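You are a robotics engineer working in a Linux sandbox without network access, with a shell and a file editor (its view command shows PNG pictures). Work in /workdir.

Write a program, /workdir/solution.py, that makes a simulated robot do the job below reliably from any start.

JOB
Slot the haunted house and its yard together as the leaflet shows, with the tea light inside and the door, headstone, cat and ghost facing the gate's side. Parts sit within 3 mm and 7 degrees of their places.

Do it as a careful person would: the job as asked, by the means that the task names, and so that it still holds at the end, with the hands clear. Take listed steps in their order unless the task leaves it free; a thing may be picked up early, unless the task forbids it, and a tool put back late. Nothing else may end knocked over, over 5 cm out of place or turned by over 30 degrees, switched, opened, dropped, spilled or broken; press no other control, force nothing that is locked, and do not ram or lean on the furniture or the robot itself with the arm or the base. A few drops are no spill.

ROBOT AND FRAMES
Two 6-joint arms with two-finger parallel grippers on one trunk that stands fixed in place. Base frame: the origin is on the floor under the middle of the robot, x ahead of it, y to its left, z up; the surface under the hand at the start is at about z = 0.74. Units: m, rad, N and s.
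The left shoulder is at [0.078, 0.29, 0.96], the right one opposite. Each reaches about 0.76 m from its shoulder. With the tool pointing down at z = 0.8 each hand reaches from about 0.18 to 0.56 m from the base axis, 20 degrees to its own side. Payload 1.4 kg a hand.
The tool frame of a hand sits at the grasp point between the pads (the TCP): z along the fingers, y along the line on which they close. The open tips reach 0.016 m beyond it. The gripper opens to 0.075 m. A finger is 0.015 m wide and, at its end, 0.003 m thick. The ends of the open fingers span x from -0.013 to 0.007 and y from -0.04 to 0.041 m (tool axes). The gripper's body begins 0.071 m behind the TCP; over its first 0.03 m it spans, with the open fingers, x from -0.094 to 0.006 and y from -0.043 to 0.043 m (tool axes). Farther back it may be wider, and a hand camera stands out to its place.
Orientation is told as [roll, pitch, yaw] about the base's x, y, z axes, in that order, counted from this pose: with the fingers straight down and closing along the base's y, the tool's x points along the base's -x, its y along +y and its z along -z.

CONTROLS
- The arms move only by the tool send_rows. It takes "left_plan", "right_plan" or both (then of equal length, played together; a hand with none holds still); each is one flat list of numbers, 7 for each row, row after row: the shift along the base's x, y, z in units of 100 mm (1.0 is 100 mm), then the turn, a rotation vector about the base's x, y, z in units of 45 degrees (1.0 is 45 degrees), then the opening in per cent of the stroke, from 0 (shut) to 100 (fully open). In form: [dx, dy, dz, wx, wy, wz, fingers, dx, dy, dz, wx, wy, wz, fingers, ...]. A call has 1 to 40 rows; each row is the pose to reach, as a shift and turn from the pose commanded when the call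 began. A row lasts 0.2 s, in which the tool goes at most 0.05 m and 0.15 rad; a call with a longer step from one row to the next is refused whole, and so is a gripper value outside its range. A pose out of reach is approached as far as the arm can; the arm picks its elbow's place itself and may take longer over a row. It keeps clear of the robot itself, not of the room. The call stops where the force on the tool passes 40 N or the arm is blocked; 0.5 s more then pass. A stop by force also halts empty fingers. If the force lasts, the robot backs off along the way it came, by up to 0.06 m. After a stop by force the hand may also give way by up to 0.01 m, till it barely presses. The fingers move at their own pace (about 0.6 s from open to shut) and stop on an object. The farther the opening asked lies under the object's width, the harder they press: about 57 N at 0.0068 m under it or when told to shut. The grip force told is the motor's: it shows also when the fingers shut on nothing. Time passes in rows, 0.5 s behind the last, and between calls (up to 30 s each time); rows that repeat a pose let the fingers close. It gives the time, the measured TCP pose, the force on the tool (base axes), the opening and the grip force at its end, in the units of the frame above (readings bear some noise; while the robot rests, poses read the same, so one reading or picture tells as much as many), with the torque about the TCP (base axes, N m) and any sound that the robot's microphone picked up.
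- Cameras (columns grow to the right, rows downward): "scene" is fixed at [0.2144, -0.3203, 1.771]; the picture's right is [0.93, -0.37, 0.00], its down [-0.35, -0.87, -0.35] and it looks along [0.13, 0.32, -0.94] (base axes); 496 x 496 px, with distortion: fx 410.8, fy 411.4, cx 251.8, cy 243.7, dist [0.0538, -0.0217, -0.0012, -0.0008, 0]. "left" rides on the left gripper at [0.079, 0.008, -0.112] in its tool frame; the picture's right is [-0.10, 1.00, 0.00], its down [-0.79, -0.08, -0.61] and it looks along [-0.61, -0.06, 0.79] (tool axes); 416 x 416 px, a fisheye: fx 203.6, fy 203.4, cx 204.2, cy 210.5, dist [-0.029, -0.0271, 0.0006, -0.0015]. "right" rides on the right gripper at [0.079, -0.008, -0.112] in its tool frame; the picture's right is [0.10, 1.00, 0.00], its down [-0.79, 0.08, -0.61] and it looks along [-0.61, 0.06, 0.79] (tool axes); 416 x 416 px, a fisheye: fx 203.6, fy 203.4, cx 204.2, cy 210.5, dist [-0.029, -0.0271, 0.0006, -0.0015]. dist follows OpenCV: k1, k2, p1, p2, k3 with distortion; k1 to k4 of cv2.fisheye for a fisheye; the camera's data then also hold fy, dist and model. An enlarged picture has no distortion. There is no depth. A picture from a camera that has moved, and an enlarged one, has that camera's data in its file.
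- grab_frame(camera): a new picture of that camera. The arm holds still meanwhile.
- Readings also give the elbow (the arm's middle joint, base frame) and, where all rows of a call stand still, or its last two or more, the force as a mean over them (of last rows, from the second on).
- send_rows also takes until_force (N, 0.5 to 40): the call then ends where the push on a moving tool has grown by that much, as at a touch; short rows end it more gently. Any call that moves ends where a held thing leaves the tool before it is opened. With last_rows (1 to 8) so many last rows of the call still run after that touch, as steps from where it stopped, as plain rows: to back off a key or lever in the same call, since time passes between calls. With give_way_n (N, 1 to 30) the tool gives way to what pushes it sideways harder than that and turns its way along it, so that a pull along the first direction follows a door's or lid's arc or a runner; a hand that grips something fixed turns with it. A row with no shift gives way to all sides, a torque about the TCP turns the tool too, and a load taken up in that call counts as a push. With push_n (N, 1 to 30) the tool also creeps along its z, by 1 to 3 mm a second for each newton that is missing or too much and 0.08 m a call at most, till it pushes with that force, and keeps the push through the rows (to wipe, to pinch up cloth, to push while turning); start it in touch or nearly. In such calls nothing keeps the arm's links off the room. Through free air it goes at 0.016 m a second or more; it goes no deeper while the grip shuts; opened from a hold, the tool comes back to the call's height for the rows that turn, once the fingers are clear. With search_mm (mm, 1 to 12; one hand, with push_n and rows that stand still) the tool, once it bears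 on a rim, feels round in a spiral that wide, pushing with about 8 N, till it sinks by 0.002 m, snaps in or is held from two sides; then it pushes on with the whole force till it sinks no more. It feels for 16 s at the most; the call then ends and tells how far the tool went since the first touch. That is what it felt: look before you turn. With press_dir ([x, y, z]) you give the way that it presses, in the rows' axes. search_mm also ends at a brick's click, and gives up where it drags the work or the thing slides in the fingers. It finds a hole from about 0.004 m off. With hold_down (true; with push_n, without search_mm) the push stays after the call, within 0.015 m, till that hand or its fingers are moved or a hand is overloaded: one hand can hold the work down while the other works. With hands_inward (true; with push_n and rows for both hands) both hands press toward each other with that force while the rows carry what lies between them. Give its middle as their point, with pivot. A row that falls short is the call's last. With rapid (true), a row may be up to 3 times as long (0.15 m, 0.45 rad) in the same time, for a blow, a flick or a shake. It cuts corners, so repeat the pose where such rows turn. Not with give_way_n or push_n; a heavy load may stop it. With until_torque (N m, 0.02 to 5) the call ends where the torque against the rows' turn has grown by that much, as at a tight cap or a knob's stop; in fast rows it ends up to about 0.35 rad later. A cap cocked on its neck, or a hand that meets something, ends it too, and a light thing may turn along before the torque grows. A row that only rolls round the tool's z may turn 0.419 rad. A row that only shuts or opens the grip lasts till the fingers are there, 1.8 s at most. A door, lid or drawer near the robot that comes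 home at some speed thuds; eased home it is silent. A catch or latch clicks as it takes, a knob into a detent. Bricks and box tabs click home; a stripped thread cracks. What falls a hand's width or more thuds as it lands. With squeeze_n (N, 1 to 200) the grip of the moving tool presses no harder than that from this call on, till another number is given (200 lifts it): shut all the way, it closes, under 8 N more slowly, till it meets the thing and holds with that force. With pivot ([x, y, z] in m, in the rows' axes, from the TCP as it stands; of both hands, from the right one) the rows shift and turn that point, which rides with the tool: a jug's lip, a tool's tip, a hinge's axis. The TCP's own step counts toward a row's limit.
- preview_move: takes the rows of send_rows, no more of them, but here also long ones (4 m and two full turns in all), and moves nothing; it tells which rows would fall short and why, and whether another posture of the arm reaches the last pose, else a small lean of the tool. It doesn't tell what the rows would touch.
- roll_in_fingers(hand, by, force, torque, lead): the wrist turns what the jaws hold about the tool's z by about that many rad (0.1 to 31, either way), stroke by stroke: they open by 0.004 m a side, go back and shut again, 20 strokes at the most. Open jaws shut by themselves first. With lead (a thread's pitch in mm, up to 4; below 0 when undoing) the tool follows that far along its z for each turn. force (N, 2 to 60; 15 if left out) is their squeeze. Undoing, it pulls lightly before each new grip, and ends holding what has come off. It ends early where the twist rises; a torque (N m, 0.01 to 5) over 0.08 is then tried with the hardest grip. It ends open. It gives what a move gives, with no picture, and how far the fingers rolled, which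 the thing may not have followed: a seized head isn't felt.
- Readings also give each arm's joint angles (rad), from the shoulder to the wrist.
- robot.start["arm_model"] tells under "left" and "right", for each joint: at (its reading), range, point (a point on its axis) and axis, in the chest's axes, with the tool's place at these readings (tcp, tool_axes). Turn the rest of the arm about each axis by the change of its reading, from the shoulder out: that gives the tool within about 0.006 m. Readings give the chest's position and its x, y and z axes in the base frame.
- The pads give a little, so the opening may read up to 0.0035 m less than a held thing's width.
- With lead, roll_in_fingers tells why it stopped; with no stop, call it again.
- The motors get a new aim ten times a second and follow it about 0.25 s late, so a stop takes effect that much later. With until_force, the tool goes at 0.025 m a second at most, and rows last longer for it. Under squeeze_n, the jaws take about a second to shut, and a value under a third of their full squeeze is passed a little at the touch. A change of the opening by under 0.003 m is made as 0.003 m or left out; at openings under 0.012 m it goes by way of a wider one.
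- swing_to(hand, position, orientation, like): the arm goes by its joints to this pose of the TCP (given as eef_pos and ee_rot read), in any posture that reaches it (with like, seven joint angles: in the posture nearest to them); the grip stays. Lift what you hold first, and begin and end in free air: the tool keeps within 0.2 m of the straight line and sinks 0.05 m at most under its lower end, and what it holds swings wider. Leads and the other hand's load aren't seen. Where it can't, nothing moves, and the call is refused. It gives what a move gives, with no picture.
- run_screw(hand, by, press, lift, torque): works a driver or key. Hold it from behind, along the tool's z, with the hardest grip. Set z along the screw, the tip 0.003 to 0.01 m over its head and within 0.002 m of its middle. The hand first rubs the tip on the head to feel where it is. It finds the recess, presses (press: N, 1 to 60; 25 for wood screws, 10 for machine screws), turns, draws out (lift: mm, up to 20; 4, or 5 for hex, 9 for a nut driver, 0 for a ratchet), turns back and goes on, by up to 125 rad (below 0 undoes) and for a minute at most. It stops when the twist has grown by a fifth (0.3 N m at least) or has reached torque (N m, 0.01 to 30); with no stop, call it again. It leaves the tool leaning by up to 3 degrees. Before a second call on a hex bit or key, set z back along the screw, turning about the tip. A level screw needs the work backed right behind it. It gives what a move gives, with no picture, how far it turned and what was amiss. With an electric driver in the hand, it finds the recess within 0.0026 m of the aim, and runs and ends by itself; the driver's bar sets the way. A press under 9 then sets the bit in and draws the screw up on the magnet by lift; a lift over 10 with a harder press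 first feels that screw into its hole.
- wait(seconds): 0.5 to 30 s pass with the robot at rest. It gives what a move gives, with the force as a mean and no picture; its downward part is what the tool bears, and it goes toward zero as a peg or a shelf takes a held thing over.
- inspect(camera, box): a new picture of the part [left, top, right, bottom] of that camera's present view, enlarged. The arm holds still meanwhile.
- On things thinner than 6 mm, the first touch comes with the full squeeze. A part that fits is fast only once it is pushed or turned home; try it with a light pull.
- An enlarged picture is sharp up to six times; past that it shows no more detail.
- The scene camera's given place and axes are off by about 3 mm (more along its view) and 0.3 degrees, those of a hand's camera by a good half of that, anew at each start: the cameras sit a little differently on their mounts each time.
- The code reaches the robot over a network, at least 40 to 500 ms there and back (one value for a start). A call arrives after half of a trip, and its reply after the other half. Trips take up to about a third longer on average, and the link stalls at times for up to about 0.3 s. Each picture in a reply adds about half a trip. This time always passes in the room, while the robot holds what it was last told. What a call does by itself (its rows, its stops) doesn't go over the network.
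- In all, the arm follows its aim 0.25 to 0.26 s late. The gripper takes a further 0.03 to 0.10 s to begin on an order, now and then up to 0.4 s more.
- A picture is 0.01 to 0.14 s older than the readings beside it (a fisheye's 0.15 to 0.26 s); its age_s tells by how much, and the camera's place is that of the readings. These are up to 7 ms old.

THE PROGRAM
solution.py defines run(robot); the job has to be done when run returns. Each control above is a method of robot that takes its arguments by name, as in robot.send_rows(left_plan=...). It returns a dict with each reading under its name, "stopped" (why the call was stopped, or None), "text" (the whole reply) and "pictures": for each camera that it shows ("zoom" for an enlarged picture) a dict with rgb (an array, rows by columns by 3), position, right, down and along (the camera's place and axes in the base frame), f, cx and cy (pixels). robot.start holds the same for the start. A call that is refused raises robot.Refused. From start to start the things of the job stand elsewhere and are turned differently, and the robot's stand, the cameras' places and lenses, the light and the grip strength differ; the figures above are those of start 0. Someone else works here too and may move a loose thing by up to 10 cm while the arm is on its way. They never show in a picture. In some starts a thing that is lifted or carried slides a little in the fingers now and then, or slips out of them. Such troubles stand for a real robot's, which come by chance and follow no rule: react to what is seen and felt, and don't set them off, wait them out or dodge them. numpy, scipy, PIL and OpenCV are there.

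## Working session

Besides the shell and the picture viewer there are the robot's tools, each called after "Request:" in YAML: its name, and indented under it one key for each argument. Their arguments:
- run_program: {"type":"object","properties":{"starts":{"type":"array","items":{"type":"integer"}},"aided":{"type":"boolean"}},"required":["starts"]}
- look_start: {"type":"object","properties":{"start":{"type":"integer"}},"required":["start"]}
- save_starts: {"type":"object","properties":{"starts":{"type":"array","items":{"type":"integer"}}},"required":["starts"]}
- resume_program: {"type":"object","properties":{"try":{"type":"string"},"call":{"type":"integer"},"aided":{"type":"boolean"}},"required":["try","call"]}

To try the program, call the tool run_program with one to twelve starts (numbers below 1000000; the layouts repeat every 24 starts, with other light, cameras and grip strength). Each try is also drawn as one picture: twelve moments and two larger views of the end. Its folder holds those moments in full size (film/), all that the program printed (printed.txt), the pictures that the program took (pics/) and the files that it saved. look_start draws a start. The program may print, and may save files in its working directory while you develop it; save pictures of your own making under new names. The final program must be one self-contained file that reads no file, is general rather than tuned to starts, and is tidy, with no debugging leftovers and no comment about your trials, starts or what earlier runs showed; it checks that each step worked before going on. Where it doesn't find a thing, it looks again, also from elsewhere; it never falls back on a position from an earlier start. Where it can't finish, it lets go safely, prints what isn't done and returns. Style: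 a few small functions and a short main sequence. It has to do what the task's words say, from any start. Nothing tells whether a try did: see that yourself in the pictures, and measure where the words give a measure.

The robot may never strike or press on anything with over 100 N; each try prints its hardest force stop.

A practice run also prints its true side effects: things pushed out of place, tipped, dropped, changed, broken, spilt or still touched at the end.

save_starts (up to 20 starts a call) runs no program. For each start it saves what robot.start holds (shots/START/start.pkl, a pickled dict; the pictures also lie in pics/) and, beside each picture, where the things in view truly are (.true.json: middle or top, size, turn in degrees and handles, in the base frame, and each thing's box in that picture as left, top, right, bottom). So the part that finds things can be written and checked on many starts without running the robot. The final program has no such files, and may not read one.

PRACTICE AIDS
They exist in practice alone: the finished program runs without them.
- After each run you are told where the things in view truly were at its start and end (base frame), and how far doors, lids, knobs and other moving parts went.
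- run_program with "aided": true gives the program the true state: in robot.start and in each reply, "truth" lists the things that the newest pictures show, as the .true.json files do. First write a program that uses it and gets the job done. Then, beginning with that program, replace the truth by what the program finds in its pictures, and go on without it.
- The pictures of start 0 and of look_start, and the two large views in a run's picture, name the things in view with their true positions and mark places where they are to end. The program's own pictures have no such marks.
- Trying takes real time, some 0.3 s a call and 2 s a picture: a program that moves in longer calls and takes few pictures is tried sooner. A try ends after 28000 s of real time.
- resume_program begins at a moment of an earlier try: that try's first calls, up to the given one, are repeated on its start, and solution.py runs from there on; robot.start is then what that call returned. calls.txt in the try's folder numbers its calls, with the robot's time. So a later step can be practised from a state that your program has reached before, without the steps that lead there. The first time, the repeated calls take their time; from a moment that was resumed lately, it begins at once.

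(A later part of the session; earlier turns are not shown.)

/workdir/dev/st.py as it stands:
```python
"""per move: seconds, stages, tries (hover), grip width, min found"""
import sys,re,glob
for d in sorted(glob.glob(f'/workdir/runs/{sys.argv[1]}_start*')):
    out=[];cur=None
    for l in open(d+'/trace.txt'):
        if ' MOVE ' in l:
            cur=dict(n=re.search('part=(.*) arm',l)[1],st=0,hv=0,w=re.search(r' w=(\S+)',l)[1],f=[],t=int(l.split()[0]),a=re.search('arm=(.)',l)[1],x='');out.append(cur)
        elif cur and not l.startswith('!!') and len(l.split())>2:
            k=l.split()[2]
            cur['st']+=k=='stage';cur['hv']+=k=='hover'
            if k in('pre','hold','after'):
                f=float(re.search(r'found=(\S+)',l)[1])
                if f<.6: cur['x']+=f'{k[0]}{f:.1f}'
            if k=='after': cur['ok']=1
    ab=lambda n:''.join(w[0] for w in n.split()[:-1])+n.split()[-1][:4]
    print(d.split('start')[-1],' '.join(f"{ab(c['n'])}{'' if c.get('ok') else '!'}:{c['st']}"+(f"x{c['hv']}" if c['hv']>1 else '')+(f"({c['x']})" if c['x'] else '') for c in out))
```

Request:
run_program:
  starts: [3,4,11,14,17,18,13,19]

```text
start 3: the program ran to its end; ended at 2121 s after 710 calls; force stops 0; side effects: none; picture: runs/025_start3/film.png
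truly, at the start (base frame, m): door wall middle [0.618, 0.203, 0.802], turned -90.0 degrees; stone gable wall middle [0.618, 0.065, 0.802], turned -90.0 degrees; window wall middle [0.55, 0.203, 0.777], turned -90.0 degrees; window wall middle [0.492, 0.203, 0.777], turned -90.0 degrees; gabled roof middle [0.648, -0.309, 0.784], turned 81.0 degrees; square tower middle [0.697, 0.027, 0.796], turned 50.0 degrees; tower spire middle [0.47, -0.27, 0.779], turned -90.0 degrees; battery tea light middle [0.491, -0.33, 0.767], turned 136.0 degrees; tree trunk middle [0.603, -0.045, 0.798], turned -90.0 degrees; tree top middle [0.6, -0.13, 0.8], turned -90.0 degrees; picket fence middle [0.43, 0.203, 0.768], turned -90.0 degrees; picket fence middle [0.382, 0.203, 0.768], turned -90.0 degrees; yard gate middle [0.335, 0.203, 0.775], turned -90.0 degrees; round headstone middle [0.35, 0.113, 0.77], turned -90.0 degrees; grave cross middle [0.41, 0.113, 0.773], turned -90.0 degrees; little ghost middle [0.53, 0.113, 0.773], turned -90.0 degrees
truly, at the end (base frame, m): door wall middle [0.447, -0.054, 0.807], turned -90.0 degrees; stone gable wall middle [0.506, -0.054, 0.807], turned -90.0 degrees; window wall middle [0.476, -0.016, 0.79], turned 0.0 degrees; window wall middle [0.477, -0.092, 0.79], turned 0.0 degrees; gabled roof middle [0.476, -0.054, 0.844], turned 90.0 degrees; square tower middle [0.484, -0.148, 0.808], turned 90.0 degrees; tower spire middle [0.484, -0.148, 0.888], turned -90.0 degrees; battery tea light middle [0.476, -0.054, 0.771], turned 136.0 degrees; tree trunk middle [0.48, 0.036, 0.802], turned -90.0 degrees; tree top middle [0.481, 0.035, 0.813], turned -180.0 degrees; picket fence middle [0.36, 0.018, 0.772], turned -90.0 degrees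; picket fence middle [0.361, -0.127, 0.772], turned -90.0 degrees; yard gate middle [0.361, -0.055, 0.779], turned -90.0 degrees; round headstone middle [0.406, 0.038, 0.775], turned -90.0 degrees; grave cross middle [0.4, -0.007, 0.778], turned -90.0 degrees; little ghost middle [0.409, -0.17, 0.777], turned -91.0 degrees
real 1139s cpu 143s

start 4: the program ran to its end; ended at 1710 s after 549 calls; force stops 0; side effects: none; picture: runs/025_start4/film.png
truly, at the start (base frame, m): door wall middle [0.568, 0.303, 0.802], turned -90.0 degrees; stone gable wall middle [0.568, 0.165, 0.802], turned -90.0 degrees; window wall middle [0.5, 0.303, 0.777], turned -90.0 degrees; window wall middle [0.442, 0.303, 0.777], turned -90.0 degrees; gabled roof middle [0.53, -0.22, 0.784], turned -90.0 degrees; square tower middle [0.365, -0.399, 0.758], turned 107.0 degrees; tower spire middle [0.433, -0.184, 0.779], turned 6.0 degrees; battery tea light middle [0.42, -0.25, 0.767], turned -90.0 degrees; tree trunk middle [0.552, 0.055, 0.798], turned -90.0 degrees; tree top middle [0.55, -0.03, 0.8], turned -90.0 degrees; picket fence middle [0.38, 0.303, 0.768], turned -90.0 degrees; picket fence middle [0.332, 0.303, 0.768], turned -90.0 degrees; yard gate middle [0.285, 0.303, 0.775], turned -90.0 degrees; round headstone middle [0.3, 0.213, 0.77], turned -90.0 degrees; grave cross middle [0.36, 0.213, 0.773], turned -90.0 degrees; little ghost middle [0.48, 0.213, 0.773], turned -90.0 degrees
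truly, at the end (base frame, m): door wall middle [0.397, 0.046, 0.807], turned -90.0 degrees; stone gable wall middle [0.457, 0.046, 0.807], turned -90.0 degrees; window wall middle [0.427, 0.084, 0.79], turned -180.0 degrees; window wall middle [0.427, 0.008, 0.79], turned -180.0 degrees; gabled roof middle [0.428, 0.046, 0.844], turned -90.0 degrees; square tower middle [0.434, -0.049, 0.808], turned -180.0 degrees; tower spire middle [0.434, -0.049, 0.888], turned 0.0 degrees; battery tea light middle [0.427, 0.045, 0.771], turned 121.0 degrees; tree trunk middle [0.431, 0.135, 0.802], turned -90.0 degrees; tree top middle [0.432, 0.135, 0.813], turned 180.0 degrees; picket fence middle [0.311, 0.117, 0.772], turned -90.0 degrees; picket fence middle [0.311, -0.027, 0.772], turned -90.0 degrees; yard gate middle [0.311, 0.045, 0.779], turned -90.0 degrees; round headstone middle [0.357, 0.138, 0.775], turned -90.0 degrees; grave cross middle [0.351, 0.094, 0.778], turned -90.0 degrees; little ghost middle [0.359, -0.07, 0.777], turned -90.0 degrees
real 914s cpu 129s

start 11: the program did not end by itself; ended at 2803 s after 998 calls; force stops 0; side effects: hh spire is still touched; picture: runs/025_start11/film.png
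truly, at the start (base frame, m): door wall middle [0.518, 0.153, 0.802], turned -90.0 degrees; stone gable wall middle [0.518, 0.015, 0.802], turned -90.0 degrees; window wall middle [0.45, 0.153, 0.777], turned -90.0 degrees; window wall middle [0.392, 0.153, 0.777], turned -90.0 degrees; gabled roof middle [0.564, -0.389, 0.782], turned -101.0 degrees; square tower middle [0.624, -0.099, 0.758], turned 118.0 degrees; tower spire middle [0.37, -0.32, 0.779], turned -90.0 degrees; battery tea light middle [0.37, -0.4, 0.767], turned -90.0 degrees; tree trunk middle [0.502, -0.095, 0.798], turned -90.0 degrees; tree top middle [0.5, -0.18, 0.8], turned -90.0 degrees; picket fence middle [0.33, 0.153, 0.768], turned -90.0 degrees; picket fence middle [0.282, 0.153, 0.768], turned -90.0 degrees; yard gate middle [0.235, 0.153, 0.775], turned -90.0 degrees; round headstone middle [0.25, 0.063, 0.77], turned -90.0 degrees; grave cross middle [0.31, 0.063, 0.773], turned -90.0 degrees; little ghost middle [0.43, 0.063, 0.773], turned -90.0 degrees
truly, at the end (base frame, m): door wall middle [0.348, -0.104, 0.807], turned -90.0 degrees; stone gable wall middle [0.408, -0.104, 0.807], turned -90.0 degrees; window wall middle [0.378, -0.067, 0.79], turned 0.0 degrees; window wall middle [0.378, -0.143, 0.79], turned -180.0 degrees; gabled roof middle [0.387, -0.104, 0.844], turned -90.0 degrees; square tower middle [0.385, -0.198, 0.808], turned 180.0 degrees; tower spire middle [0.382, -0.2, 0.902], turned -89.0 degrees; tree trunk middle [0.507, -0.095, 0.798], turned -90.0 degrees; tree top middle [0.262, -0.024, 0.804], turned 90.0 degrees; picket fence middle [0.33, 0.153, 0.768], turned -90.0 degrees; picket fence middle [0.282, 0.153, 0.768], turned -90.0 degrees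; yard gate middle [0.235, 0.153, 0.775], turned -90.0 degrees; round headstone middle [0.25, 0.063, 0.77], turned -90.0 degrees; grave cross middle [0.31, 0.063, 0.773], turned -90.0 degrees; little ghost middle [0.43, 0.063, 0.773], turned -90.0 degrees; sitting cat middle [0.37, 0.06, 0.773], turned -90.0 degrees
tower: the tower can't be taken so
roof: the roof is not where it was
roof: the roof is not where it was
roof: the roof is not where it was
roof: the roof is not where it was
roof: the roof is not where it was
GIVE UP roof
tower: the tower is not where it was
spire: the spire is not where it was
  File "solution.py", line 595, in enlarge
    return robot.inspect(camera=name, box=[int(v) for v in (*(middle - half), *(middle + half))])["pictures"]["zoom"]
  File "solution.py", line 1840, in call
    CALLS[0]+=1;return getattr(robot,n)(**k)
    nap()
  File "solution.py", line 1846, in _late
    traceback.print_stack(limit=6);print('WATCHDOG');os._exit(3)
WATCHDOG

start 14: the program ran to its end; ended at 1610 s after 589 calls; force stops 0; side effects: none; picture: runs/025_start14/film.png
truly, at the start (base frame, m): door wall middle [0.618, 0.303, 0.802], turned -90.0 degrees; stone gable wall middle [0.618, 0.165, 0.802], turned -90.0 degrees; window wall middle [0.55, 0.303, 0.777], turned -90.0 degrees; window wall middle [0.492, 0.303, 0.777], turned -90.0 degrees; gabled roof middle [0.603, -0.251, 0.78], turned 89.0 degrees; square tower middle [0.719, 0.13, 0.796], turned 168.0 degrees; tower spire middle [0.462, -0.138, 0.779], turned -67.0 degrees; battery tea light middle [0.501, -0.263, 0.767], turned -3.0 degrees; tree trunk middle [0.602, 0.055, 0.798], turned -90.0 degrees; tree top middle [0.6, -0.03, 0.8], turned -90.0 degrees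; picket fence middle [0.43, 0.303, 0.768], turned -90.0 degrees; picket fence middle [0.382, 0.303, 0.768], turned -90.0 degrees; yard gate middle [0.335, 0.303, 0.775], turned -90.0 degrees; round headstone middle [0.35, 0.213, 0.77], turned -90.0 degrees; grave cross middle [0.41, 0.213, 0.773], turned -90.0 degrees; little ghost middle [0.53, 0.213, 0.773], turned -90.0 degrees
truly, at the end (base frame, m): door wall middle [0.447, 0.046, 0.807], turned -90.0 degrees; stone gable wall middle [0.507, 0.046, 0.807], turned -90.0 degrees; window wall middle [0.477, 0.084, 0.79], turned -180.0 degrees; window wall middle [0.477, 0.008, 0.79], turned -180.0 degrees; gabled roof middle [0.476, 0.046, 0.844], turned 90.0 degrees; square tower middle [0.484, -0.048, 0.808], turned -180.0 degrees; tower spire middle [0.485, -0.048, 0.888], turned 0.0 degrees; battery tea light middle [0.477, 0.046, 0.771], turned 27.0 degrees; tree trunk middle [0.481, 0.136, 0.802], turned -90.0 degrees; tree top middle [0.48, 0.137, 0.813], turned 0.0 degrees; picket fence middle [0.361, 0.118, 0.772], turned -90.0 degrees; picket fence middle [0.361, -0.026, 0.772], turned -90.0 degrees; yard gate middle [0.361, 0.046, 0.779], turned -90.0 degrees; round headstone middle [0.407, 0.138, 0.775], turned -89.0 degrees; grave cross middle [0.401, 0.094, 0.778], turned -90.0 degrees; little ghost middle [0.409, -0.07, 0.777], turned -90.0 degrees
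real 930s cpu 137s

start 17: the program ran to its end; ended at 1897 s after 639 calls; force stops 0; side effects: none; picture: runs/025_start17/film.png
truly, at the start (base frame, m): door wall middle [0.618, 0.303, 0.802], turned -90.0 degrees; stone gable wall middle [0.618, 0.165, 0.802], turned -90.0 degrees; window wall middle [0.55, 0.303, 0.777], turned -90.0 degrees; window wall middle [0.492, 0.303, 0.777], turned -90.0 degrees; gabled roof middle [0.549, -0.324, 0.78], turned 85.0 degrees; square tower middle [0.694, -0.085, 0.77], turned -96.0 degrees; tower spire middle [0.522, -0.15, 0.779], turned -172.0 degrees; battery tea light middle [0.462, -0.248, 0.767], turned -11.0 degrees; tree trunk middle [0.602, 0.055, 0.798], turned -90.0 degrees; tree top middle [0.6, -0.03, 0.8], turned -90.0 degrees; picket fence middle [0.43, 0.303, 0.768], turned -90.0 degrees; picket fence middle [0.382, 0.303, 0.768], turned -90.0 degrees; yard gate middle [0.335, 0.303, 0.775], turned -90.0 degrees; round headstone middle [0.35, 0.213, 0.77], turned -90.0 degrees; grave cross middle [0.41, 0.213, 0.773], turned -90.0 degrees; little ghost middle [0.53, 0.213, 0.773], turned -90.0 degrees
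truly, at the end (base frame, m): door wall middle [0.447, 0.046, 0.807], turned -90.0 degrees; stone gable wall middle [0.507, 0.046, 0.807], turned -90.0 degrees; window wall middle [0.477, 0.084, 0.79], turned 0.0 degrees; window wall middle [0.477, 0.008, 0.79], turned 0.0 degrees; gabled roof middle [0.476, 0.046, 0.844], turned 90.0 degrees; square tower middle [0.484, -0.048, 0.808], turned 0.0 degrees; tower spire middle [0.484, -0.048, 0.888], turned 180.0 degrees; battery tea light middle [0.477, 0.046, 0.771], turned 51.0 degrees; tree trunk middle [0.481, 0.135, 0.802], turned -90.0 degrees; tree top middle [0.481, 0.135, 0.813], turned 0.0 degrees; picket fence middle [0.361, 0.117, 0.772], turned -90.0 degrees; picket fence middle [0.361, -0.027, 0.772], turned -90.0 degrees; yard gate middle [0.361, 0.046, 0.779], turned -90.0 degrees; round headstone middle [0.407, 0.138, 0.775], turned -90.0 degrees; grave cross middle [0.401, 0.094, 0.778], turned -90.0 degrees; little ghost middle [0.409, -0.07, 0.777], turned -90.0 degrees
real 1040s cpu 148s

start 18: the program did not end by itself; ended at 3764 s after 1315 calls; force stops 0; side effects: hh cross is still touched; picture: runs/025_start18/film.png
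truly, at the start (base frame, m): door wall middle [0.518, 0.303, 0.802], turned -90.0 degrees; stone gable wall middle [0.518, 0.165, 0.802], turned -90.0 degrees; window wall middle [0.45, 0.303, 0.777], turned -90.0 degrees; window wall middle [0.392, 0.303, 0.777], turned -90.0 degrees; gabled roof middle [0.535, -0.161, 0.78], turned -41.0 degrees; square tower middle [0.622, 0.043, 0.758], turned -73.0 degrees; tower spire middle [0.365, -0.137, 0.779], turned -150.0 degrees; battery tea light middle [0.405, -0.256, 0.767], turned 5.0 degrees; tree trunk middle [0.502, 0.055, 0.798], turned -90.0 degrees; tree top middle [0.5, -0.03, 0.8], turned -90.0 degrees; picket fence middle [0.33, 0.303, 0.768], turned -90.0 degrees; picket fence middle [0.282, 0.303, 0.768], turned -90.0 degrees; yard gate middle [0.235, 0.303, 0.775], turned -90.0 degrees; round headstone middle [0.25, 0.213, 0.77], turned -90.0 degrees; grave cross middle [0.31, 0.213, 0.773], turned -90.0 degrees; little ghost middle [0.43, 0.213, 0.773], turned -90.0 degrees
truly, at the end (base frame, m): door wall middle [0.348, 0.046, 0.807], turned -90.0 degrees; stone gable wall middle [0.407, 0.046, 0.807], turned -90.0 degrees; window wall middle [0.377, 0.084, 0.79], turned 180.0 degrees; window wall middle [0.377, 0.008, 0.79], turned 180.0 degrees; gabled roof middle [0.375, 0.046, 0.844], turned -90.0 degrees; tower spire middle [0.384, -0.048, 0.888], turned -90.0 degrees; battery tea light middle [0.378, 0.046, 0.771], turned 156.0 degrees; tree trunk middle [0.381, 0.136, 0.802], turned -90.0 degrees; tree top middle [0.381, 0.136, 0.813], turned 0.0 degrees; picket fence middle [0.33, 0.303, 0.768], turned -90.0 degrees; picket fence middle [0.282, 0.303, 0.768], turned -90.0 degrees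; yard gate middle [0.235, 0.303, 0.775], turned -90.0 degrees; round headstone middle [0.25, 0.213, 0.77], turned -90.0 degrees; grave cross middle [0.301, 0.094, 0.78], turned -91.0 degrees; little ghost middle [0.31, -0.07, 0.777], turned -90.0 degrees; sitting cat middle [0.301, 0.049, 0.777], turned -90.0 degrees
tower: the tower is not where it was
tower: the tower is not where it seemed to be
orange pumpkin: the tower is not where it was
  File "solution.py", line 729, in play
    reply = self.robot.send_rows(**{self.name + "_plan": rows}, **options)
  File "solution.py", line 1840, in call
    CALLS[0]+=1;return getattr(robot,n)(**k)
    nap()
  File "solution.py", line 1846, in _late
    traceback.print_stack(limit=6);print('WATCHDOG');os._exit(3)
WATCHDOG

start 13: the program ran to its end; ended at 1932 s after 632 calls; force stops 0; side effects: none; picture: runs/025_start13/film.png
truly, at the start (base frame, m): door wall middle [0.568, 0.303, 0.802], turned -90.0 degrees; stone gable wall middle [0.568, 0.165, 0.802], turned -90.0 degrees; window wall middle [0.5, 0.303, 0.777], turned -90.0 degrees; window wall middle [0.442, 0.303, 0.777], turned -90.0 degrees; gabled roof middle [0.59, -0.209, 0.78], turned -10.0 degrees; square tower middle [0.586, -0.111, 0.804], turned -176.0 degrees; tower spire middle [0.42, -0.17, 0.779], turned -90.0 degrees; battery tea light middle [0.439, -0.25, 0.767], turned -94.0 degrees; tree trunk middle [0.552, 0.055, 0.798], turned -90.0 degrees; tree top middle [0.55, -0.03, 0.8], turned -90.0 degrees; picket fence middle [0.38, 0.303, 0.768], turned -90.0 degrees; picket fence middle [0.332, 0.303, 0.768], turned -90.0 degrees; yard gate middle [0.285, 0.303, 0.775], turned -90.0 degrees; round headstone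 middle [0.3, 0.213, 0.77], turned -90.0 degrees; grave cross middle [0.36, 0.213, 0.773], turned -90.0 degrees; little ghost middle [0.48, 0.213, 0.773], turned -90.0 degrees
truly, at the end (base frame, m): door wall middle [0.397, 0.046, 0.807], turned -90.0 degrees; stone gable wall middle [0.457, 0.046, 0.807], turned -90.0 degrees; window wall middle [0.427, 0.084, 0.79], turned -180.0 degrees; window wall middle [0.427, 0.008, 0.79], turned 180.0 degrees; gabled roof middle [0.425, 0.046, 0.844], turned 90.0 degrees; square tower middle [0.434, -0.048, 0.808], turned -180.0 degrees; tower spire middle [0.434, -0.049, 0.888], turned -90.0 degrees; battery tea light middle [0.428, 0.046, 0.771], turned -65.0 degrees; tree trunk middle [0.431, 0.136, 0.802], turned -90.0 degrees; tree top middle [0.431, 0.136, 0.813], turned 0.0 degrees; picket fence middle [0.311, 0.118, 0.772], turned -90.0 degrees; picket fence middle [0.312, -0.027, 0.772], turned -90.0 degrees; yard gate middle [0.311, 0.046, 0.779], turned -90.0 degrees; round headstone middle [0.357, 0.138, 0.775], turned -90.0 degrees; grave cross middle [0.351, 0.094, 0.778], turned -90.0 degrees; little ghost middle [0.36, -0.07, 0.777], turned -90.0 degrees
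real 1030s cpu 125s

start 19: the program ran to its end; ended at 1720 s after 643 calls; force stops 0; side effects: none; picture: runs/025_start19/film.png
truly, at the start (base frame, m): door wall middle [0.568, 0.253, 0.802], turned -90.0 degrees; stone gable wall middle [0.568, 0.115, 0.802], turned -90.0 degrees; window wall middle [0.5, 0.253, 0.777], turned -90.0 degrees; window wall middle [0.442, 0.253, 0.777], turned -90.0 degrees; gabled roof middle [0.573, -0.309, 0.78], turned 179.0 degrees; square tower middle [0.638, 0.135, 0.796], turned 156.0 degrees; tower spire middle [0.472, -0.231, 0.779], turned 169.0 degrees; battery tea light middle [0.42, -0.3, 0.767], turned -90.0 degrees; tree trunk middle [0.553, 0.005, 0.798], turned -90.0 degrees; tree top middle [0.55, -0.08, 0.8], turned -90.0 degrees; picket fence middle [0.38, 0.253, 0.768], turned -90.0 degrees; picket fence middle [0.332, 0.253, 0.768], turned -90.0 degrees; yard gate middle [0.285, 0.253, 0.775], turned -90.0 degrees; round headstone middle [0.3, 0.163, 0.77], turned -90.0 degrees; grave cross middle [0.36, 0.163, 0.773], turned -90.0 degrees; little ghost middle [0.48, 0.163, 0.773], turned -90.0 degrees
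truly, at the end (base frame, m): door wall middle [0.397, -0.004, 0.807], turned -90.0 degrees; stone gable wall middle [0.457, -0.004, 0.807], turned -90.0 degrees; window wall middle [0.427, 0.033, 0.79], turned 0.0 degrees; window wall middle [0.427, -0.043, 0.79], turned 0.0 degrees; gabled roof middle [0.427, -0.004, 0.844], turned -90.0 degrees; square tower middle [0.434, -0.098, 0.808], turned 90.0 degrees; tower spire middle [0.435, -0.099, 0.888], turned 180.0 degrees; battery tea light middle [0.427, -0.005, 0.771], turned -149.0 degrees; tree trunk middle [0.431, 0.086, 0.802], turned -90.0 degrees; tree top middle [0.431, 0.086, 0.813], turned 0.0 degrees; picket fence middle [0.311, 0.068, 0.772], turned -90.0 degrees; picket fence middle [0.311, -0.077, 0.772], turned -90.0 degrees; yard gate middle [0.311, -0.004, 0.779], turned -90.0 degrees; round headstone middle [0.357, 0.088, 0.775], turned -90.0 degrees; grave cross middle [0.351, 0.043, 0.778], turned -90.0 degrees; little ghost middle [0.359, -0.121, 0.777], turned -89.0 degrees
REVIEW ['roof']
real 961s cpu 119s
```

```bash
cd /workdir/dev; python3 st.py 025 | cut -c1-900; grep -E "MOVE|!!" ../runs/025_start18/trace.txt | cut -c1-120 | sed 's/  */ /g' | head -70
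```

```text
11 towe!:0 ttop!:5 towe!:0 opump!:0(p0.6) tligh:5 sgabl:4 dwall:5 rwwall:14 lwwall:11 roof:5 roof!:48x8 roof!:0(p0.4) roof!:0(p0.6p0.2) roof!:0(p0.2) roof!:0(p0.3) roof!:0(p0.2) towe!:0(p0.1) towe!:0 towe:7 spir!:77x8 spir!:79x8(h0.5h0.5) spir!:79x8 spir!:0(p0.3) spir!:83x8(h0.6h0.6h0.6h0.5h0.6h0.6) spir!:58x6
13 ghos!:5 tligh:6 sgabl:4 dwall:4 rwwall:12 lwwall:17 roof!:0(p0.5) roof:39x7 towe:7 spir:9 trun:4 ttop:25(a0.6) ghos:5 cat:6 cros:7 head:6 opump:6(h0.5h0.5) ypump:7(p0.5h0.6h0.6h0.5a0.5) gate:5 rfenc:4(h0.5h0.6) lfenc:6(a0.6)
14 ghos!:6 tligh:8 sgabl:4 dwall:7x2 rwwall:16 lwwall:16 roof:5 roof:5 towe:5 spir:5(h0.6h0.5) trun:5 ttop:19 ghos:5 cat:8x2 cros:6 head:6 opump:8(h0.6h0.5) ypump:5(p0.6a0.5) gate:5 rfenc:6(h0.6) lfenc:6(a0.5)
17 ttop!:5 towe!:0 ghos!:6 tligh:5 sgabl:4 dwall:4 rwwall:18 lwwall:14 roof:5 roof:5 roof:11x2 towe:6 spir:5(p0.6) trun:5 ttop:16 ghos:11x2 cat:9x2 cros:4 head:6 opump:5(h0.5h0.5a0.6) ypump:6(h0.6h0.6) gate:6 rfenc:5 lfenc:5
18 towe!:0(p0.0) towe!:0 ghos!:4 towe!:0(p0.3) towe!:0 towe!:0 towe!:0 towe!:0 towe!:0 towe!:0 towe!:0 towe!:0 towe!:0 towe!:0 tligh:6 towe!:0 towe!:0 towe!:0 towe!:0 towe!:0 towe!:0 towe!:0 towe!:0 towe!:0 towe!:0 towe!:0 towe!:0 sgabl:5 towe!:0 towe!:0 towe!:0 towe!:0 towe!:0 towe!:0 towe!:0 towe!:0 towe!:0 towe!:0 towe!:0 towe!:0 dwall:5 towe!:0 towe!:0 towe!:0 towe!:0 towe!:0 towe!:0 towe!:0 towe!:0 towe!:0 towe!:0 towe!:0 towe!:0 rwwall:13 towe!:0 towe!:0 towe!:0 towe!:0 towe!:0 towe!:0 towe!:0 towe!:0 towe!:0 towe!:0 towe!:0 towe!:0 lwwall:29 towe!:0 opump!:0 roof:41x7 towe:6 spir:5 trun:5 ttop:9 ghos:4 cat:7 cros!:3
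19 ghos!:6 tligh:8 sgabl:7x2 dwall:5 rwwall:15 lwwall:13 roof:5(h0.5h0.5h0.4) roof:29x5 roof:5 towe:6(h0.0) spir:5 trun:4 ttop:9 ghos:5 cat:5 cros:5 head:6 opump:7(h0.5h0.6) ypump:7(h0.6) gate:5 rfenc:8 lfenc:7 roof:5
3 ghos!:5 tligh:5 sgabl:4 dwall:4 rwwall:12 lwwall:14 roof:5 roof:5 roof:5 roof:5 roof:5 roof:5 roof:5 roof:5 roof:5 roof:5 towe:5 spir:5 trun:5 ttop:8 ghos:6 cat:6 cros:5 head:4 opump:6(h0.6) ypump:6 gate:6 rfenc:9(h0.6h0.5h0.6) lfenc:6(h0.6)
4 towe!:0 ghos!:6 tligh:4 sgabl:4 dwall:4 rwwall:16 lwwall:17 roof:5 towe:7 spir:5 trun:6 ttop:8(a0.5) ghos:6 cat:6 cros:6 head:9 opump:6(h0.6h0.5) ypump:6(h0.5a0.6) gate:7 rfenc:6(h0.6) lfenc:7
 112 c54 MOVE part=tower arm=right cost=14 z=0.7,0,0.7 at=-10,0,4 w=36 to=-53,-237,18
!! tower: the tower is not where it was
!! tower: the tower is not where it seemed to be
 207 c89 MOVE part=tower arm=left cost=11 z=0.9,0,0.5 at=-11,0,6 w=36 to=-53,-237,18
 254 c107 MOVE part=ghost arm=left cost=1.2 z=0,0,-1 at=0,0,38 w=4 to=-78,-78,4
 295 c125 MOVE part=tower arm=right cost=2.2 z=0.8,0,-0.6 at=-5,0,94 w=36 to=-25,-285,0
!! orange pumpkin: the tower is not where it was
 335 c134 MOVE part=tower arm=right cost=2.7 z=0.9,0,-0.3 at=-6,0,92 w=36 to=-25,-285,0
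 366 c148 MOVE part=tower arm=right cost=0.31 z=0,0,-1 at=0,0,96 w=36 to=-25,-285,0
 390 c162 MOVE part=tower arm=right cost=0.31 z=0,0,-1 at=0,0,96 w=36 to=-25,-285,0
 410 c175 MOVE part=tower arm=right cost=0.31 z=0,0,-1 at=0,0,96 w=36 to=-25,-285,0
 429 c188 MOVE part=tower arm=right cost=0.31 z=0,0,-1 at=0,0,96 w=36 to=-25,-285,0
 448 c201 MOVE part=tower arm=right cost=0.31 z=0,0,-1 at=0,0,96 w=36 to=-25,-285,0
 467 c214 MOVE part=tower arm=right cost=0.31 z=0,0,-1 at=0,0,96 w=36 to=-25,-285,0
 486 c227 MOVE part=tower arm=right cost=0.31 z=0,0,-1 at=0,0,96 w=36 to=-25,-285,0
 505 c240 MOVE part=tower arm=right cost=0.31 z=0,0,-1 at=0,0,96 w=36 to=-25,-285,0
 524 c253 MOVE part=tower arm=right cost=0.31 z=0,0,-1 at=0,0,96 w=36 to=-25,-285,0
 542 c269 MOVE part=tea light arm=right cost=1.1 z=0,0,-1 at=1,0,26 w=36 to=38,10,4
 573 c291 MOVE part=tower arm=right cost=0.24 z=0,0,-1 at=0,0,96 w=36 to=30,-285,0
 595 c305 MOVE part=tower arm=right cost=0.2 z=0,0,-1 at=0,0,96 w=36 to=30,-285,0
 612 c318 MOVE part=tower arm=right cost=0.2 z=0,0,-1 at=0,0,96 w=36 to=30,-285,0
 628 c331 MOVE part=tower arm=right cost=0.2 z=0,0,-1 at=0,0,96 w=36 to=30,-285,0
 644 c344 MOVE part=tower arm=right cost=0.2 z=0,0,-1 at=0,0,96 w=36 to=30,-285,0
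 662 c357 MOVE part=tower arm=right cost=0.2 z=0,0,-1 at=0,0,96 w=36 to=30,-285,0
 679 c370 MOVE part=tower arm=right cost=0.2 z=0,0,-1 at=0,0,96 w=36 to=30,-285,0
 696 c383 MOVE part=tower arm=right cost=0.2 z=0,0,-1 at=0,0,96 w=36 to=30,-285,0
 715 c396 MOVE part=tower arm=right cost=0.2 z=0,0,-1 at=0,0,96 w=36 to=30,-285,0
 737 c409 MOVE part=tower arm=right cost=0.2 z=0,0,-1 at=0,0,96 w=36 to=30,-285,0
 760 c422 MOVE part=tower arm=right cost=0.2 z=0,0,-1 at=0,0,96 w=36 to=30,-285,0
 783 c435 MOVE part=tower arm=right cost=0.2 z=0,0,-1 at=0,0,96 w=36 to=30,-285,0
 795 c448 MOVE part=stone gable arm=left cost=0.48 z=0,-0.2,-1 at=0,0,85 w=4 to=68,10,4
 827 c473 MOVE part=tower arm=right cost=0.6 z=0,0,-1 at=0,0,96 w=36 to=30,-285,0
 847 c489 MOVE part=tower arm=right cost=0.2 z=0,0,-1 at=0,0,96 w=36 to=30,-285,0
 864 c502 MOVE part=tower arm=right cost=0.2 z=0,0,-1 at=0,0,96 w=36 to=30,-285,0
 880 c515 MOVE part=tower arm=right cost=0.2 z=0,0,-1 at=0,0,96 w=36 to=30,-285,0
 895 c528 MOVE part=tower arm=right cost=0.2 z=0,0,-1 at=0,0,96 w=36 to=30,-285,0
 913 c541 MOVE part=tower arm=right cost=0.2 z=0,0,-1 at=0,0,96 w=36 to=30,-285,0
 931 c554 MOVE part=tower arm=right cost=0.2 z=0,0,-1 at=0,0,96 w=36 to=30,-285,0
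 951 c567 MOVE part=tower arm=right cost=0.2 z=0,0,-1 at=0,0,96 w=36 to=30,-285,0
 968 c580 MOVE part=tower arm=right cost=0.2 z=0,0,-1 at=0,0,96 w=36 to=30,-285,0
 986 c593 MOVE part=tower arm=right cost=0.2 z=0,0,-1 at=0,0,96 w=36 to=30,-285,0
1002 c606 MOVE part=tower arm=right cost=0.2 z=0,0,-1 at=0,0,96 w=36 to=30,-285,0
1020 c619 MOVE part=tower arm=right cost=0.2 z=0,0,-1 at=0,0,96 w=36 to=30,-285,0
1033 c632 MOVE part=door wall arm=left cost=0.43 z=0,0,-1 at=0,0,85 w=4 to=8,10,4
1065 c657 MOVE part=tower arm=right cost=0.6 z=0,0,-1 at=0,0,96 w=36 to=30,-285,0
1086 c673 MOVE part=tower arm=right cost=0.2 z=0,0,-1 at=0,0,96 w=36 to=30,-285,0
1105 c686 MOVE part=tower arm=right cost=0.2 z=0,0,-1 at=0,0,96 w=36 to=30,-285,0
1124 c699 MOVE part=tower arm=right cost=0.2 z=0,0,-1 at=0,0,96 w=36 to=30,-285,0
1143 c712 MOVE part=tower arm=right cost=0.2 z=0,0,-1 at=0,0,96 w=36 to=30,-285,0
1160 c725 MOVE part=tower arm=right cost=0.2 z=0,0,-1 at=0,0,96 w=36 to=30,-285,0
1178 c738 MOVE part=tower arm=right cost=0.2 z=0,0,-1 at=0,0,96 w=36 to=30,-285,0
1196 c751 MOVE part=tower arm=right cost=0.2 z=0,0,-1 at=0,0,96 w=36 to=30,-285,0
1216 c764 MOVE part=tower arm=right cost=0.2 z=0,0,-1 at=0,0,96 w=36 to=30,-285,0
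1236 c777 MOVE part=tower arm=right cost=0.2 z=0,0,-1 at=0,0,96 w=36 to=30,-285,0
1255 c790 MOVE part=tower arm=right cost=0.2 z=0,0,-1 at=0,0,96 w=36 to=30,-285,0
1274 c803 MOVE part=tower arm=right cost=0.2 z=0,0,-1 at=0,0,96 w=36 to=30,-285,0
1290 c816 MOVE part=right window wall arm=left cost=2 z=0,-0.4,-0.9 at=0,0,66 w=4 to=38,-28,13
1328 c847 MOVE part=tower arm=right cost=0.6 z=0,0,-1 at=0,0,96 w=36 to=30,-285,0
1349 c862 MOVE part=tower arm=right cost=0.2 z=0,0,-1 at=0,0,96 w=36 to=30,-285,0
1365 c875 MOVE part=tower arm=right cost=0.2 z=0,0,-1 at=0,0,96 w=36 to=30,-285,0
1381 c888 MOVE part=tower arm=right cost=0.2 z=0,0,-1 at=0,0,96 w=36 to=30,-285,0
1397 c901 MOVE part=tower arm=right cost=0.2 z=0,0,-1 at=0,0,96 w=36 to=30,-285,0
1413 c914 MOVE part=tower arm=right cost=0.2 z=0,0,-1 at=0,0,96 w=36 to=30,-285,0
1430 c927 MOVE part=tower arm=right cost=0.2 z=0,0,-1 at=0,0,96 w=36 to=30,-285,0
1446 c940 MOVE part=tower arm=right cost=0.2 z=0,0,-1 at=0,0,96 w=36 to=30,-285,0
1462 c953 MOVE part=tower arm=right cost=0.2 z=0,0,-1 at=0,0,96 w=36 to=30,-285,0
1479 c966 MOVE part=tower arm=right cost=0.2 z=0,0,-1 at=0,0,96 w=36 to=30,-285,0
1494 c979 MOVE part=tower arm=right cost=0.2 z=0,0,-1 at=0,0,96 w=36 to=30,-285,0
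1511 c992 MOVE part=tower arm=right cost=0.2 z=0,0,-1 at=0,0,96 w=36 to=30,-285,0
1525 c1005 MOVE part=left window wall arm=left cost=1.9 z=0,-0.4,-0.9 at=0,0,66 w=4 to=38,48,13
```

```bash
cd /workdir/runs;  sh(){ echo "== $1 $2"; awk -v P="part=$2" '/MOVE/{p=index($0,P)>0} p' 025_start$1/trace.txt | grep -E "MOVE|hover|stage|end|after|!!" | cut -c6-110 | sed 's/ width=0.0.*//; s/  */ /g' | sed -n "$3"p; }; sh 13 roof 1,20; sh 3 roof 1,27; sh 11 roof 1,20; sh 18 roof 1,10; sh 4 roof 1,10; grep -h -E "after" 025_start3/trace.txt | sed -n 6,15p | cut -c1-60
```

```text
== 13 roof
c196 MOVE part=roof arm=right cost=3.5 z=0,-0.6,-0.8 at=0,7,71 w=60 to=140,-285,0
c207 end 0.4 -0.1 -0.3 0.0 -0.2 0.1
c209 MOVE part=roof arm=right cost=0.6 z=0.5,0,-0.9 at=-5,0,74 w=5 to=38,10,59
c220 hover -0.1 -0.2 -1.9 -0.1 0.2 0.1 way=-1,0,0 side=0,1,0 tilt=14,0
c221 stage -10.2 1.7 18.9 0.7 -15.4 -0.4 s=h7.8 b6.0 l1.0 c1.0
c222 stage -7.0 2.4 18.9 1.0 -15.9 -0.6 s=h7.8 l1.0 c1.0 o0.4
c223 stage -6.8 3.2 14.5 0.8 -2.0 -0.5 s=h3.0 c1.0
c224 stage -9.5 3.2 13.1 1.1 -2.6 -0.8 s=b-2.0 c1.0 d1.5
c225 stage 0.8 -0.9 13.6 0.0 -0.5 -0.2 s=h13.1 b-2.0 c1.0 d0.5
c226 end -0.3 -0.7 12.9 0.2 -0.6 -0.1
c227 stage 2.6 -0.7 21.5 -0.4 0.3 -0.1 s=h25.0 b-2.0 c1.0
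c229 hover -0.2 -1.8 -1.5 -0.3 0.0 -0.2 way=1,0,0 side=0,1,0 tilt=10,0
c230 stage -2.0 0.4 17.9 0.4 8.7 -0.2 s=h11.8 b6.0 l1.0 c1.0
c231 stage 3.2 0.6 15.0 0.2 9.0 -0.1 s=h11.8 l1.0 c1.0 o0.4
c232 stage 7.7 -0.0 18.0 0.6 -1.9 -0.3 s=h3.0 c1.0
c233 stage 5.1 0.9 17.5 0.7 -2.0 -0.1 s=b2.0 c1.0 d1.5
c234 stage -1.5 -0.8 17.1 0.1 -0.4 -0.1 s=h17.5 b2.0 c1.0 d0.5
c235 end -1.4 -1.4 17.0 0.1 0.3 -0.2
c236 stage -2.5 1.1 24.5 0.1 0.1 0.1 s=h25.0 b2.0 c1.0
c238 hover -0.6 -1.1 -0.0 -0.0 0.2 -0.3 way=-1,0,0 side=0,1,0 tilt=14,0
== 3 roof
c191 MOVE part=roof arm=right cost=1.2 z=0.8,0,-0.6 at=-8,0,71 w=5 to=38,10,59
c202 hover 10.3 0.7 -5.3 0.0 -0.9 -0.2 way=1,0,0 side=0,1,0 tilt=14,0
c203 stage -6.5 -0.6 10.8 0.1 13.8 -0.1 s=h7.8 b6.0 l1.0 c1.0
c204 stage 3.0 -0.7 10.0 0.1 13.3 0.1 s=h7.8 l1.0 c1.0 o0.4
c205 stage 1.2 -0.3 3.1 0.1 0.2 -0.2 s=h3.0 c1.0
c206 stage -4.1 0.3 -2.2 0.2 0.7 0.3 s=b1.2 c1.0 d1.5
c207 stage -2.1 0.5 -2.1 0.2 0.2 0.4 s=h-2.2 b1.2 c1.0 d0.5
c208 end -1.1 0.2 -2.1 0.1 -0.1 0.6
c211 after -13.3 0.4 -0.3 0.0 -0.2 -0.6 #50 cam 0.90 0.6 found=0.84
c211 MOVE part=roof arm=right cost=0.63 z=0.3,0,-0.9 at=-4,0,74 w=5 to=38,10,59
c222 hover -1.3 -1.4 -1.2 -0.2 0.4 0.1 way=-1,0,0 side=0,1,0 tilt=14,0
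c223 stage -11.1 3.1 18.2 0.7 -15.5 -0.2 s=h7.8 b6.0 l1.0 c1.0
c224 stage -9.5 3.9 18.5 1.0 -16.2 -0.4 s=h7.8 l1.0 c1.0 o0.4
c225 stage -1.7 0.3 4.7 -0.0 -0.5 -0.1 s=h3.0 c1.0
c226 stage 1.8 -0.1 0.1 -0.1 0.0 -0.2 s=b-1.7 c1.0 d1.5
c227 stage 1.0 0.2 -0.3 -0.1 -0.3 -0.0 s=h0.1 b-1.7 c1.0 d0.5
c228 end -0.8 0.3 -0.1 -0.0 -0.4 0.1
c231 after -2.4 0.2 -0.7 0.2 -0.4 -0.2 #56 cam 0.94 0.9 found=0.89
c231 MOVE part=roof arm=right cost=0.29 z=0.3,0,-0.9 at=-4,0,74 w=5 to=38,10,59
c242 hover -0.1 -0.0 -0.1 0.0 -0.1 0.1 way=-1,0,0 side=0,1,0 tilt=14,0
c243 stage -12.2 0.8 18.8 0.6 -15.6 0.0 s=h7.8 b6.0 l1.0 c1.0
c244 stage 1.4 -1.5 7.2 -0.3 -13.7 0.0 s=h7.8 l1.0 c1.0 o0.4
c245 stage -1.8 0.6 7.5 0.3 -0.5 -0.3 s=h3.0 c1.0
c246 stage 1.2 0.5 2.3 0.1 -0.1 -0.1 s=b-1.8 c1.0 d1.5
c247 stage -0.6 -0.7 0.8 0.2 -0.4 -0.4 s=h2.3 b-1.8 c1.0 d0.5
c248 end 1.0 -0.4 1.0 0.3 -0.5 -0.2
c251 after 9.0 -0.3 -0.7 0.3 -0.2 -0.3 #62 cam 0.93 0.7 found=0.91
== 11 roof
c226 MOVE part=roof arm=right cost=0.47 z=0.5,0,-0.9 at=-5,0,74 w=5 to=38,10,59
c237 hover -0.5 0.2 0.1 -0.1 0.1 0.1 way=1,0,0 side=0,1,0 tilt=14,0
c238 stage 4.0 2.3 17.4 0.6 12.0 -0.2 s=h7.8 b6.0 l1.0 c1.0
c239 stage 9.4 2.6 16.9 0.5 11.7 0.1 s=h7.8 l1.0 c1.0 o0.4
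c240 stage 1.6 0.6 3.1 0.1 0.1 0.0 s=h3.0 c1.0
c241 stage 0.6 0.8 0.7 0.0 -0.2 -0.0 s=b1.6 c1.0 d1.5
c242 stage 1.3 0.7 1.2 -0.0 -0.3 -0.1 s=h0.7 b1.6 c1.0 d0.5
c243 end 1.5 0.6 0.8 -0.1 -0.5 0.0
c246 after 8.8 0.1 -0.7 0.2 -0.1 -0.0 #62 cam 0.93 0.3 found=0.89
c246 MOVE part=roof arm=right cost=0.3 z=0,0,-1 at=0,0,75 w=5 to=38,10,59
c257 hover -0.1 -0.5 -0.1 -0.0 0.2 -0.2 way=-1,0,0 side=0,1,0 tilt=14,0
c258 stage -8.2 1.2 18.0 0.5 -14.9 -0.1 s=h7.8 b6.0 l1.0 c1.0
c259 stage -1.7 1.9 17.6 0.9 -14.8 0.1 s=h7.8 l1.0 c1.0 o0.4
c260 stage -5.4 2.6 12.8 0.5 -1.8 -0.2 s=h3.0 c1.0
c261 stage -7.6 3.3 11.5 0.8 -2.8 -0.2 s=b-2.0 c1.0 d1.5
c262 stage -2.1 2.6 13.9 0.2 -1.5 -0.1 s=h11.5 b-2.0 c1.0 d0.5
c263 end 4.3 2.1 15.1 0.1 -1.7 -0.2
c264 stage 2.3 0.9 23.3 -0.4 -0.3 -0.0 s=h25.0 b-2.0 c1.0
c266 hover 2.4 0.7 -1.9 0.0 -0.4 -0.2 way=1,0,0 side=0,1,0 tilt=14,0
c267 stage -8.0 0.1 17.6 0.2 13.9 -0.1 s=h7.8 b6.0 l1.0 c1.0
== 18 roof
c1084 MOVE part=roof arm=right cost=0.52 z=0.3,0,-0.9 at=-4,0,74 w=5 to=38,10,59
c1095 hover -0.7 0.4 -0.6 -0.1 0.0 0.0 way=-1,0,0 side=0,1,0 tilt=14,0
c1096 stage -9.2 1.5 18.7 0.5 -15.1 -0.1 s=h7.8 b6.0 l1.0 c1.0
c1097 stage -6.7 2.1 18.6 1.0 -15.7 -0.1 s=h7.8 l1.0 c1.0 o0.4
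c1098 stage -7.6 3.4 14.0 1.0 -2.1 -0.3 s=h3.0 c1.0
c1099 stage -10.1 4.9 11.9 1.1 -3.1 -0.4 s=b-2.0 c1.0 d1.5
c1100 stage -1.6 -0.4 13.0 0.3 -0.7 -0.1 s=h11.9 b-2.0 c1.0 d0.5
c1101 end 2.9 1.5 13.3 0.5 -1.2 0.1
c1102 stage 1.7 0.4 21.9 -0.0 -0.0 0.4 s=h25.0 b-2.0 c1.0
c1104 hover 0.8 -0.4 -1.2 -0.3 -0.2 0.0 way=1,0,0 side=0,1,0 tilt=10,0
== 4 roof
c207 MOVE part=roof arm=right cost=0.71 z=0.5,0,-0.9 at=-5,0,74 w=5 to=38,10,59
c222 hover -0.4 -0.6 -0.9 -0.1 0.1 -0.1 way=-1,0,0 side=0,1,0 tilt=14,0
c223 stage -10.8 1.6 18.9 0.5 -15.2 -0.2 s=h7.8 b6.0 l1.0 c1.0
c224 stage -7.9 2.5 18.8 1.0 -15.8 -0.6 s=h7.8 l1.0 c1.0 o0.4
c225 stage -1.0 -1.0 3.5 -0.1 -0.1 -0.2 s=h3.0 c1.0
c226 stage 0.9 1.3 0.6 0.0 -0.1 0.0 s=b-1.0 c1.0 d1.5
c227 stage -0.4 0.8 0.3 0.0 -0.2 0.0 s=h0.6 b-1.0 c1.0 d0.5
c228 end 0.8 0.8 -0.7 -0.0 -0.2 0.1
c231 after 1.9 0.4 -0.5 0.1 -0.2 0.0 #51 cam 0.91 1.8 found=0.87
 429 c211 after -13.3   0.4  -0.3   0.0  -0.2  -0.6 #50 cam 
 456 c231 after  -2.4   0.2  -0.7   0.2  -0.4  -0.2 #56 cam 
 482 c251 after   9.0  -0.3  -0.7   0.3  -0.2  -0.3 #62 cam 
 505 c271 after   8.9  -0.3  -0.6   0.2  -0.3  -0.2 #68 cam 
 529 c291 after   8.4  -0.1  -0.5   0.2  -0.2   0.3 #74 cam 
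 552 c311 after   7.4   0.1  -0.6   0.3  -0.2   0.0 #80 cam 
 576 c331 after   8.2   0.3  -0.6   0.2  -0.2  -0.2 #86 cam 
 602 c351 after   7.9  -0.3  -0.6   0.2  -0.3  -0.0 #92 cam 
 626 c371 after   9.4  -0.2  -0.5   0.2  -0.2  -0.3 #98 cam 
 648 c391 after   0.6  -0.0  -0.8   0.3  -0.3   0.0 #104 cam
```

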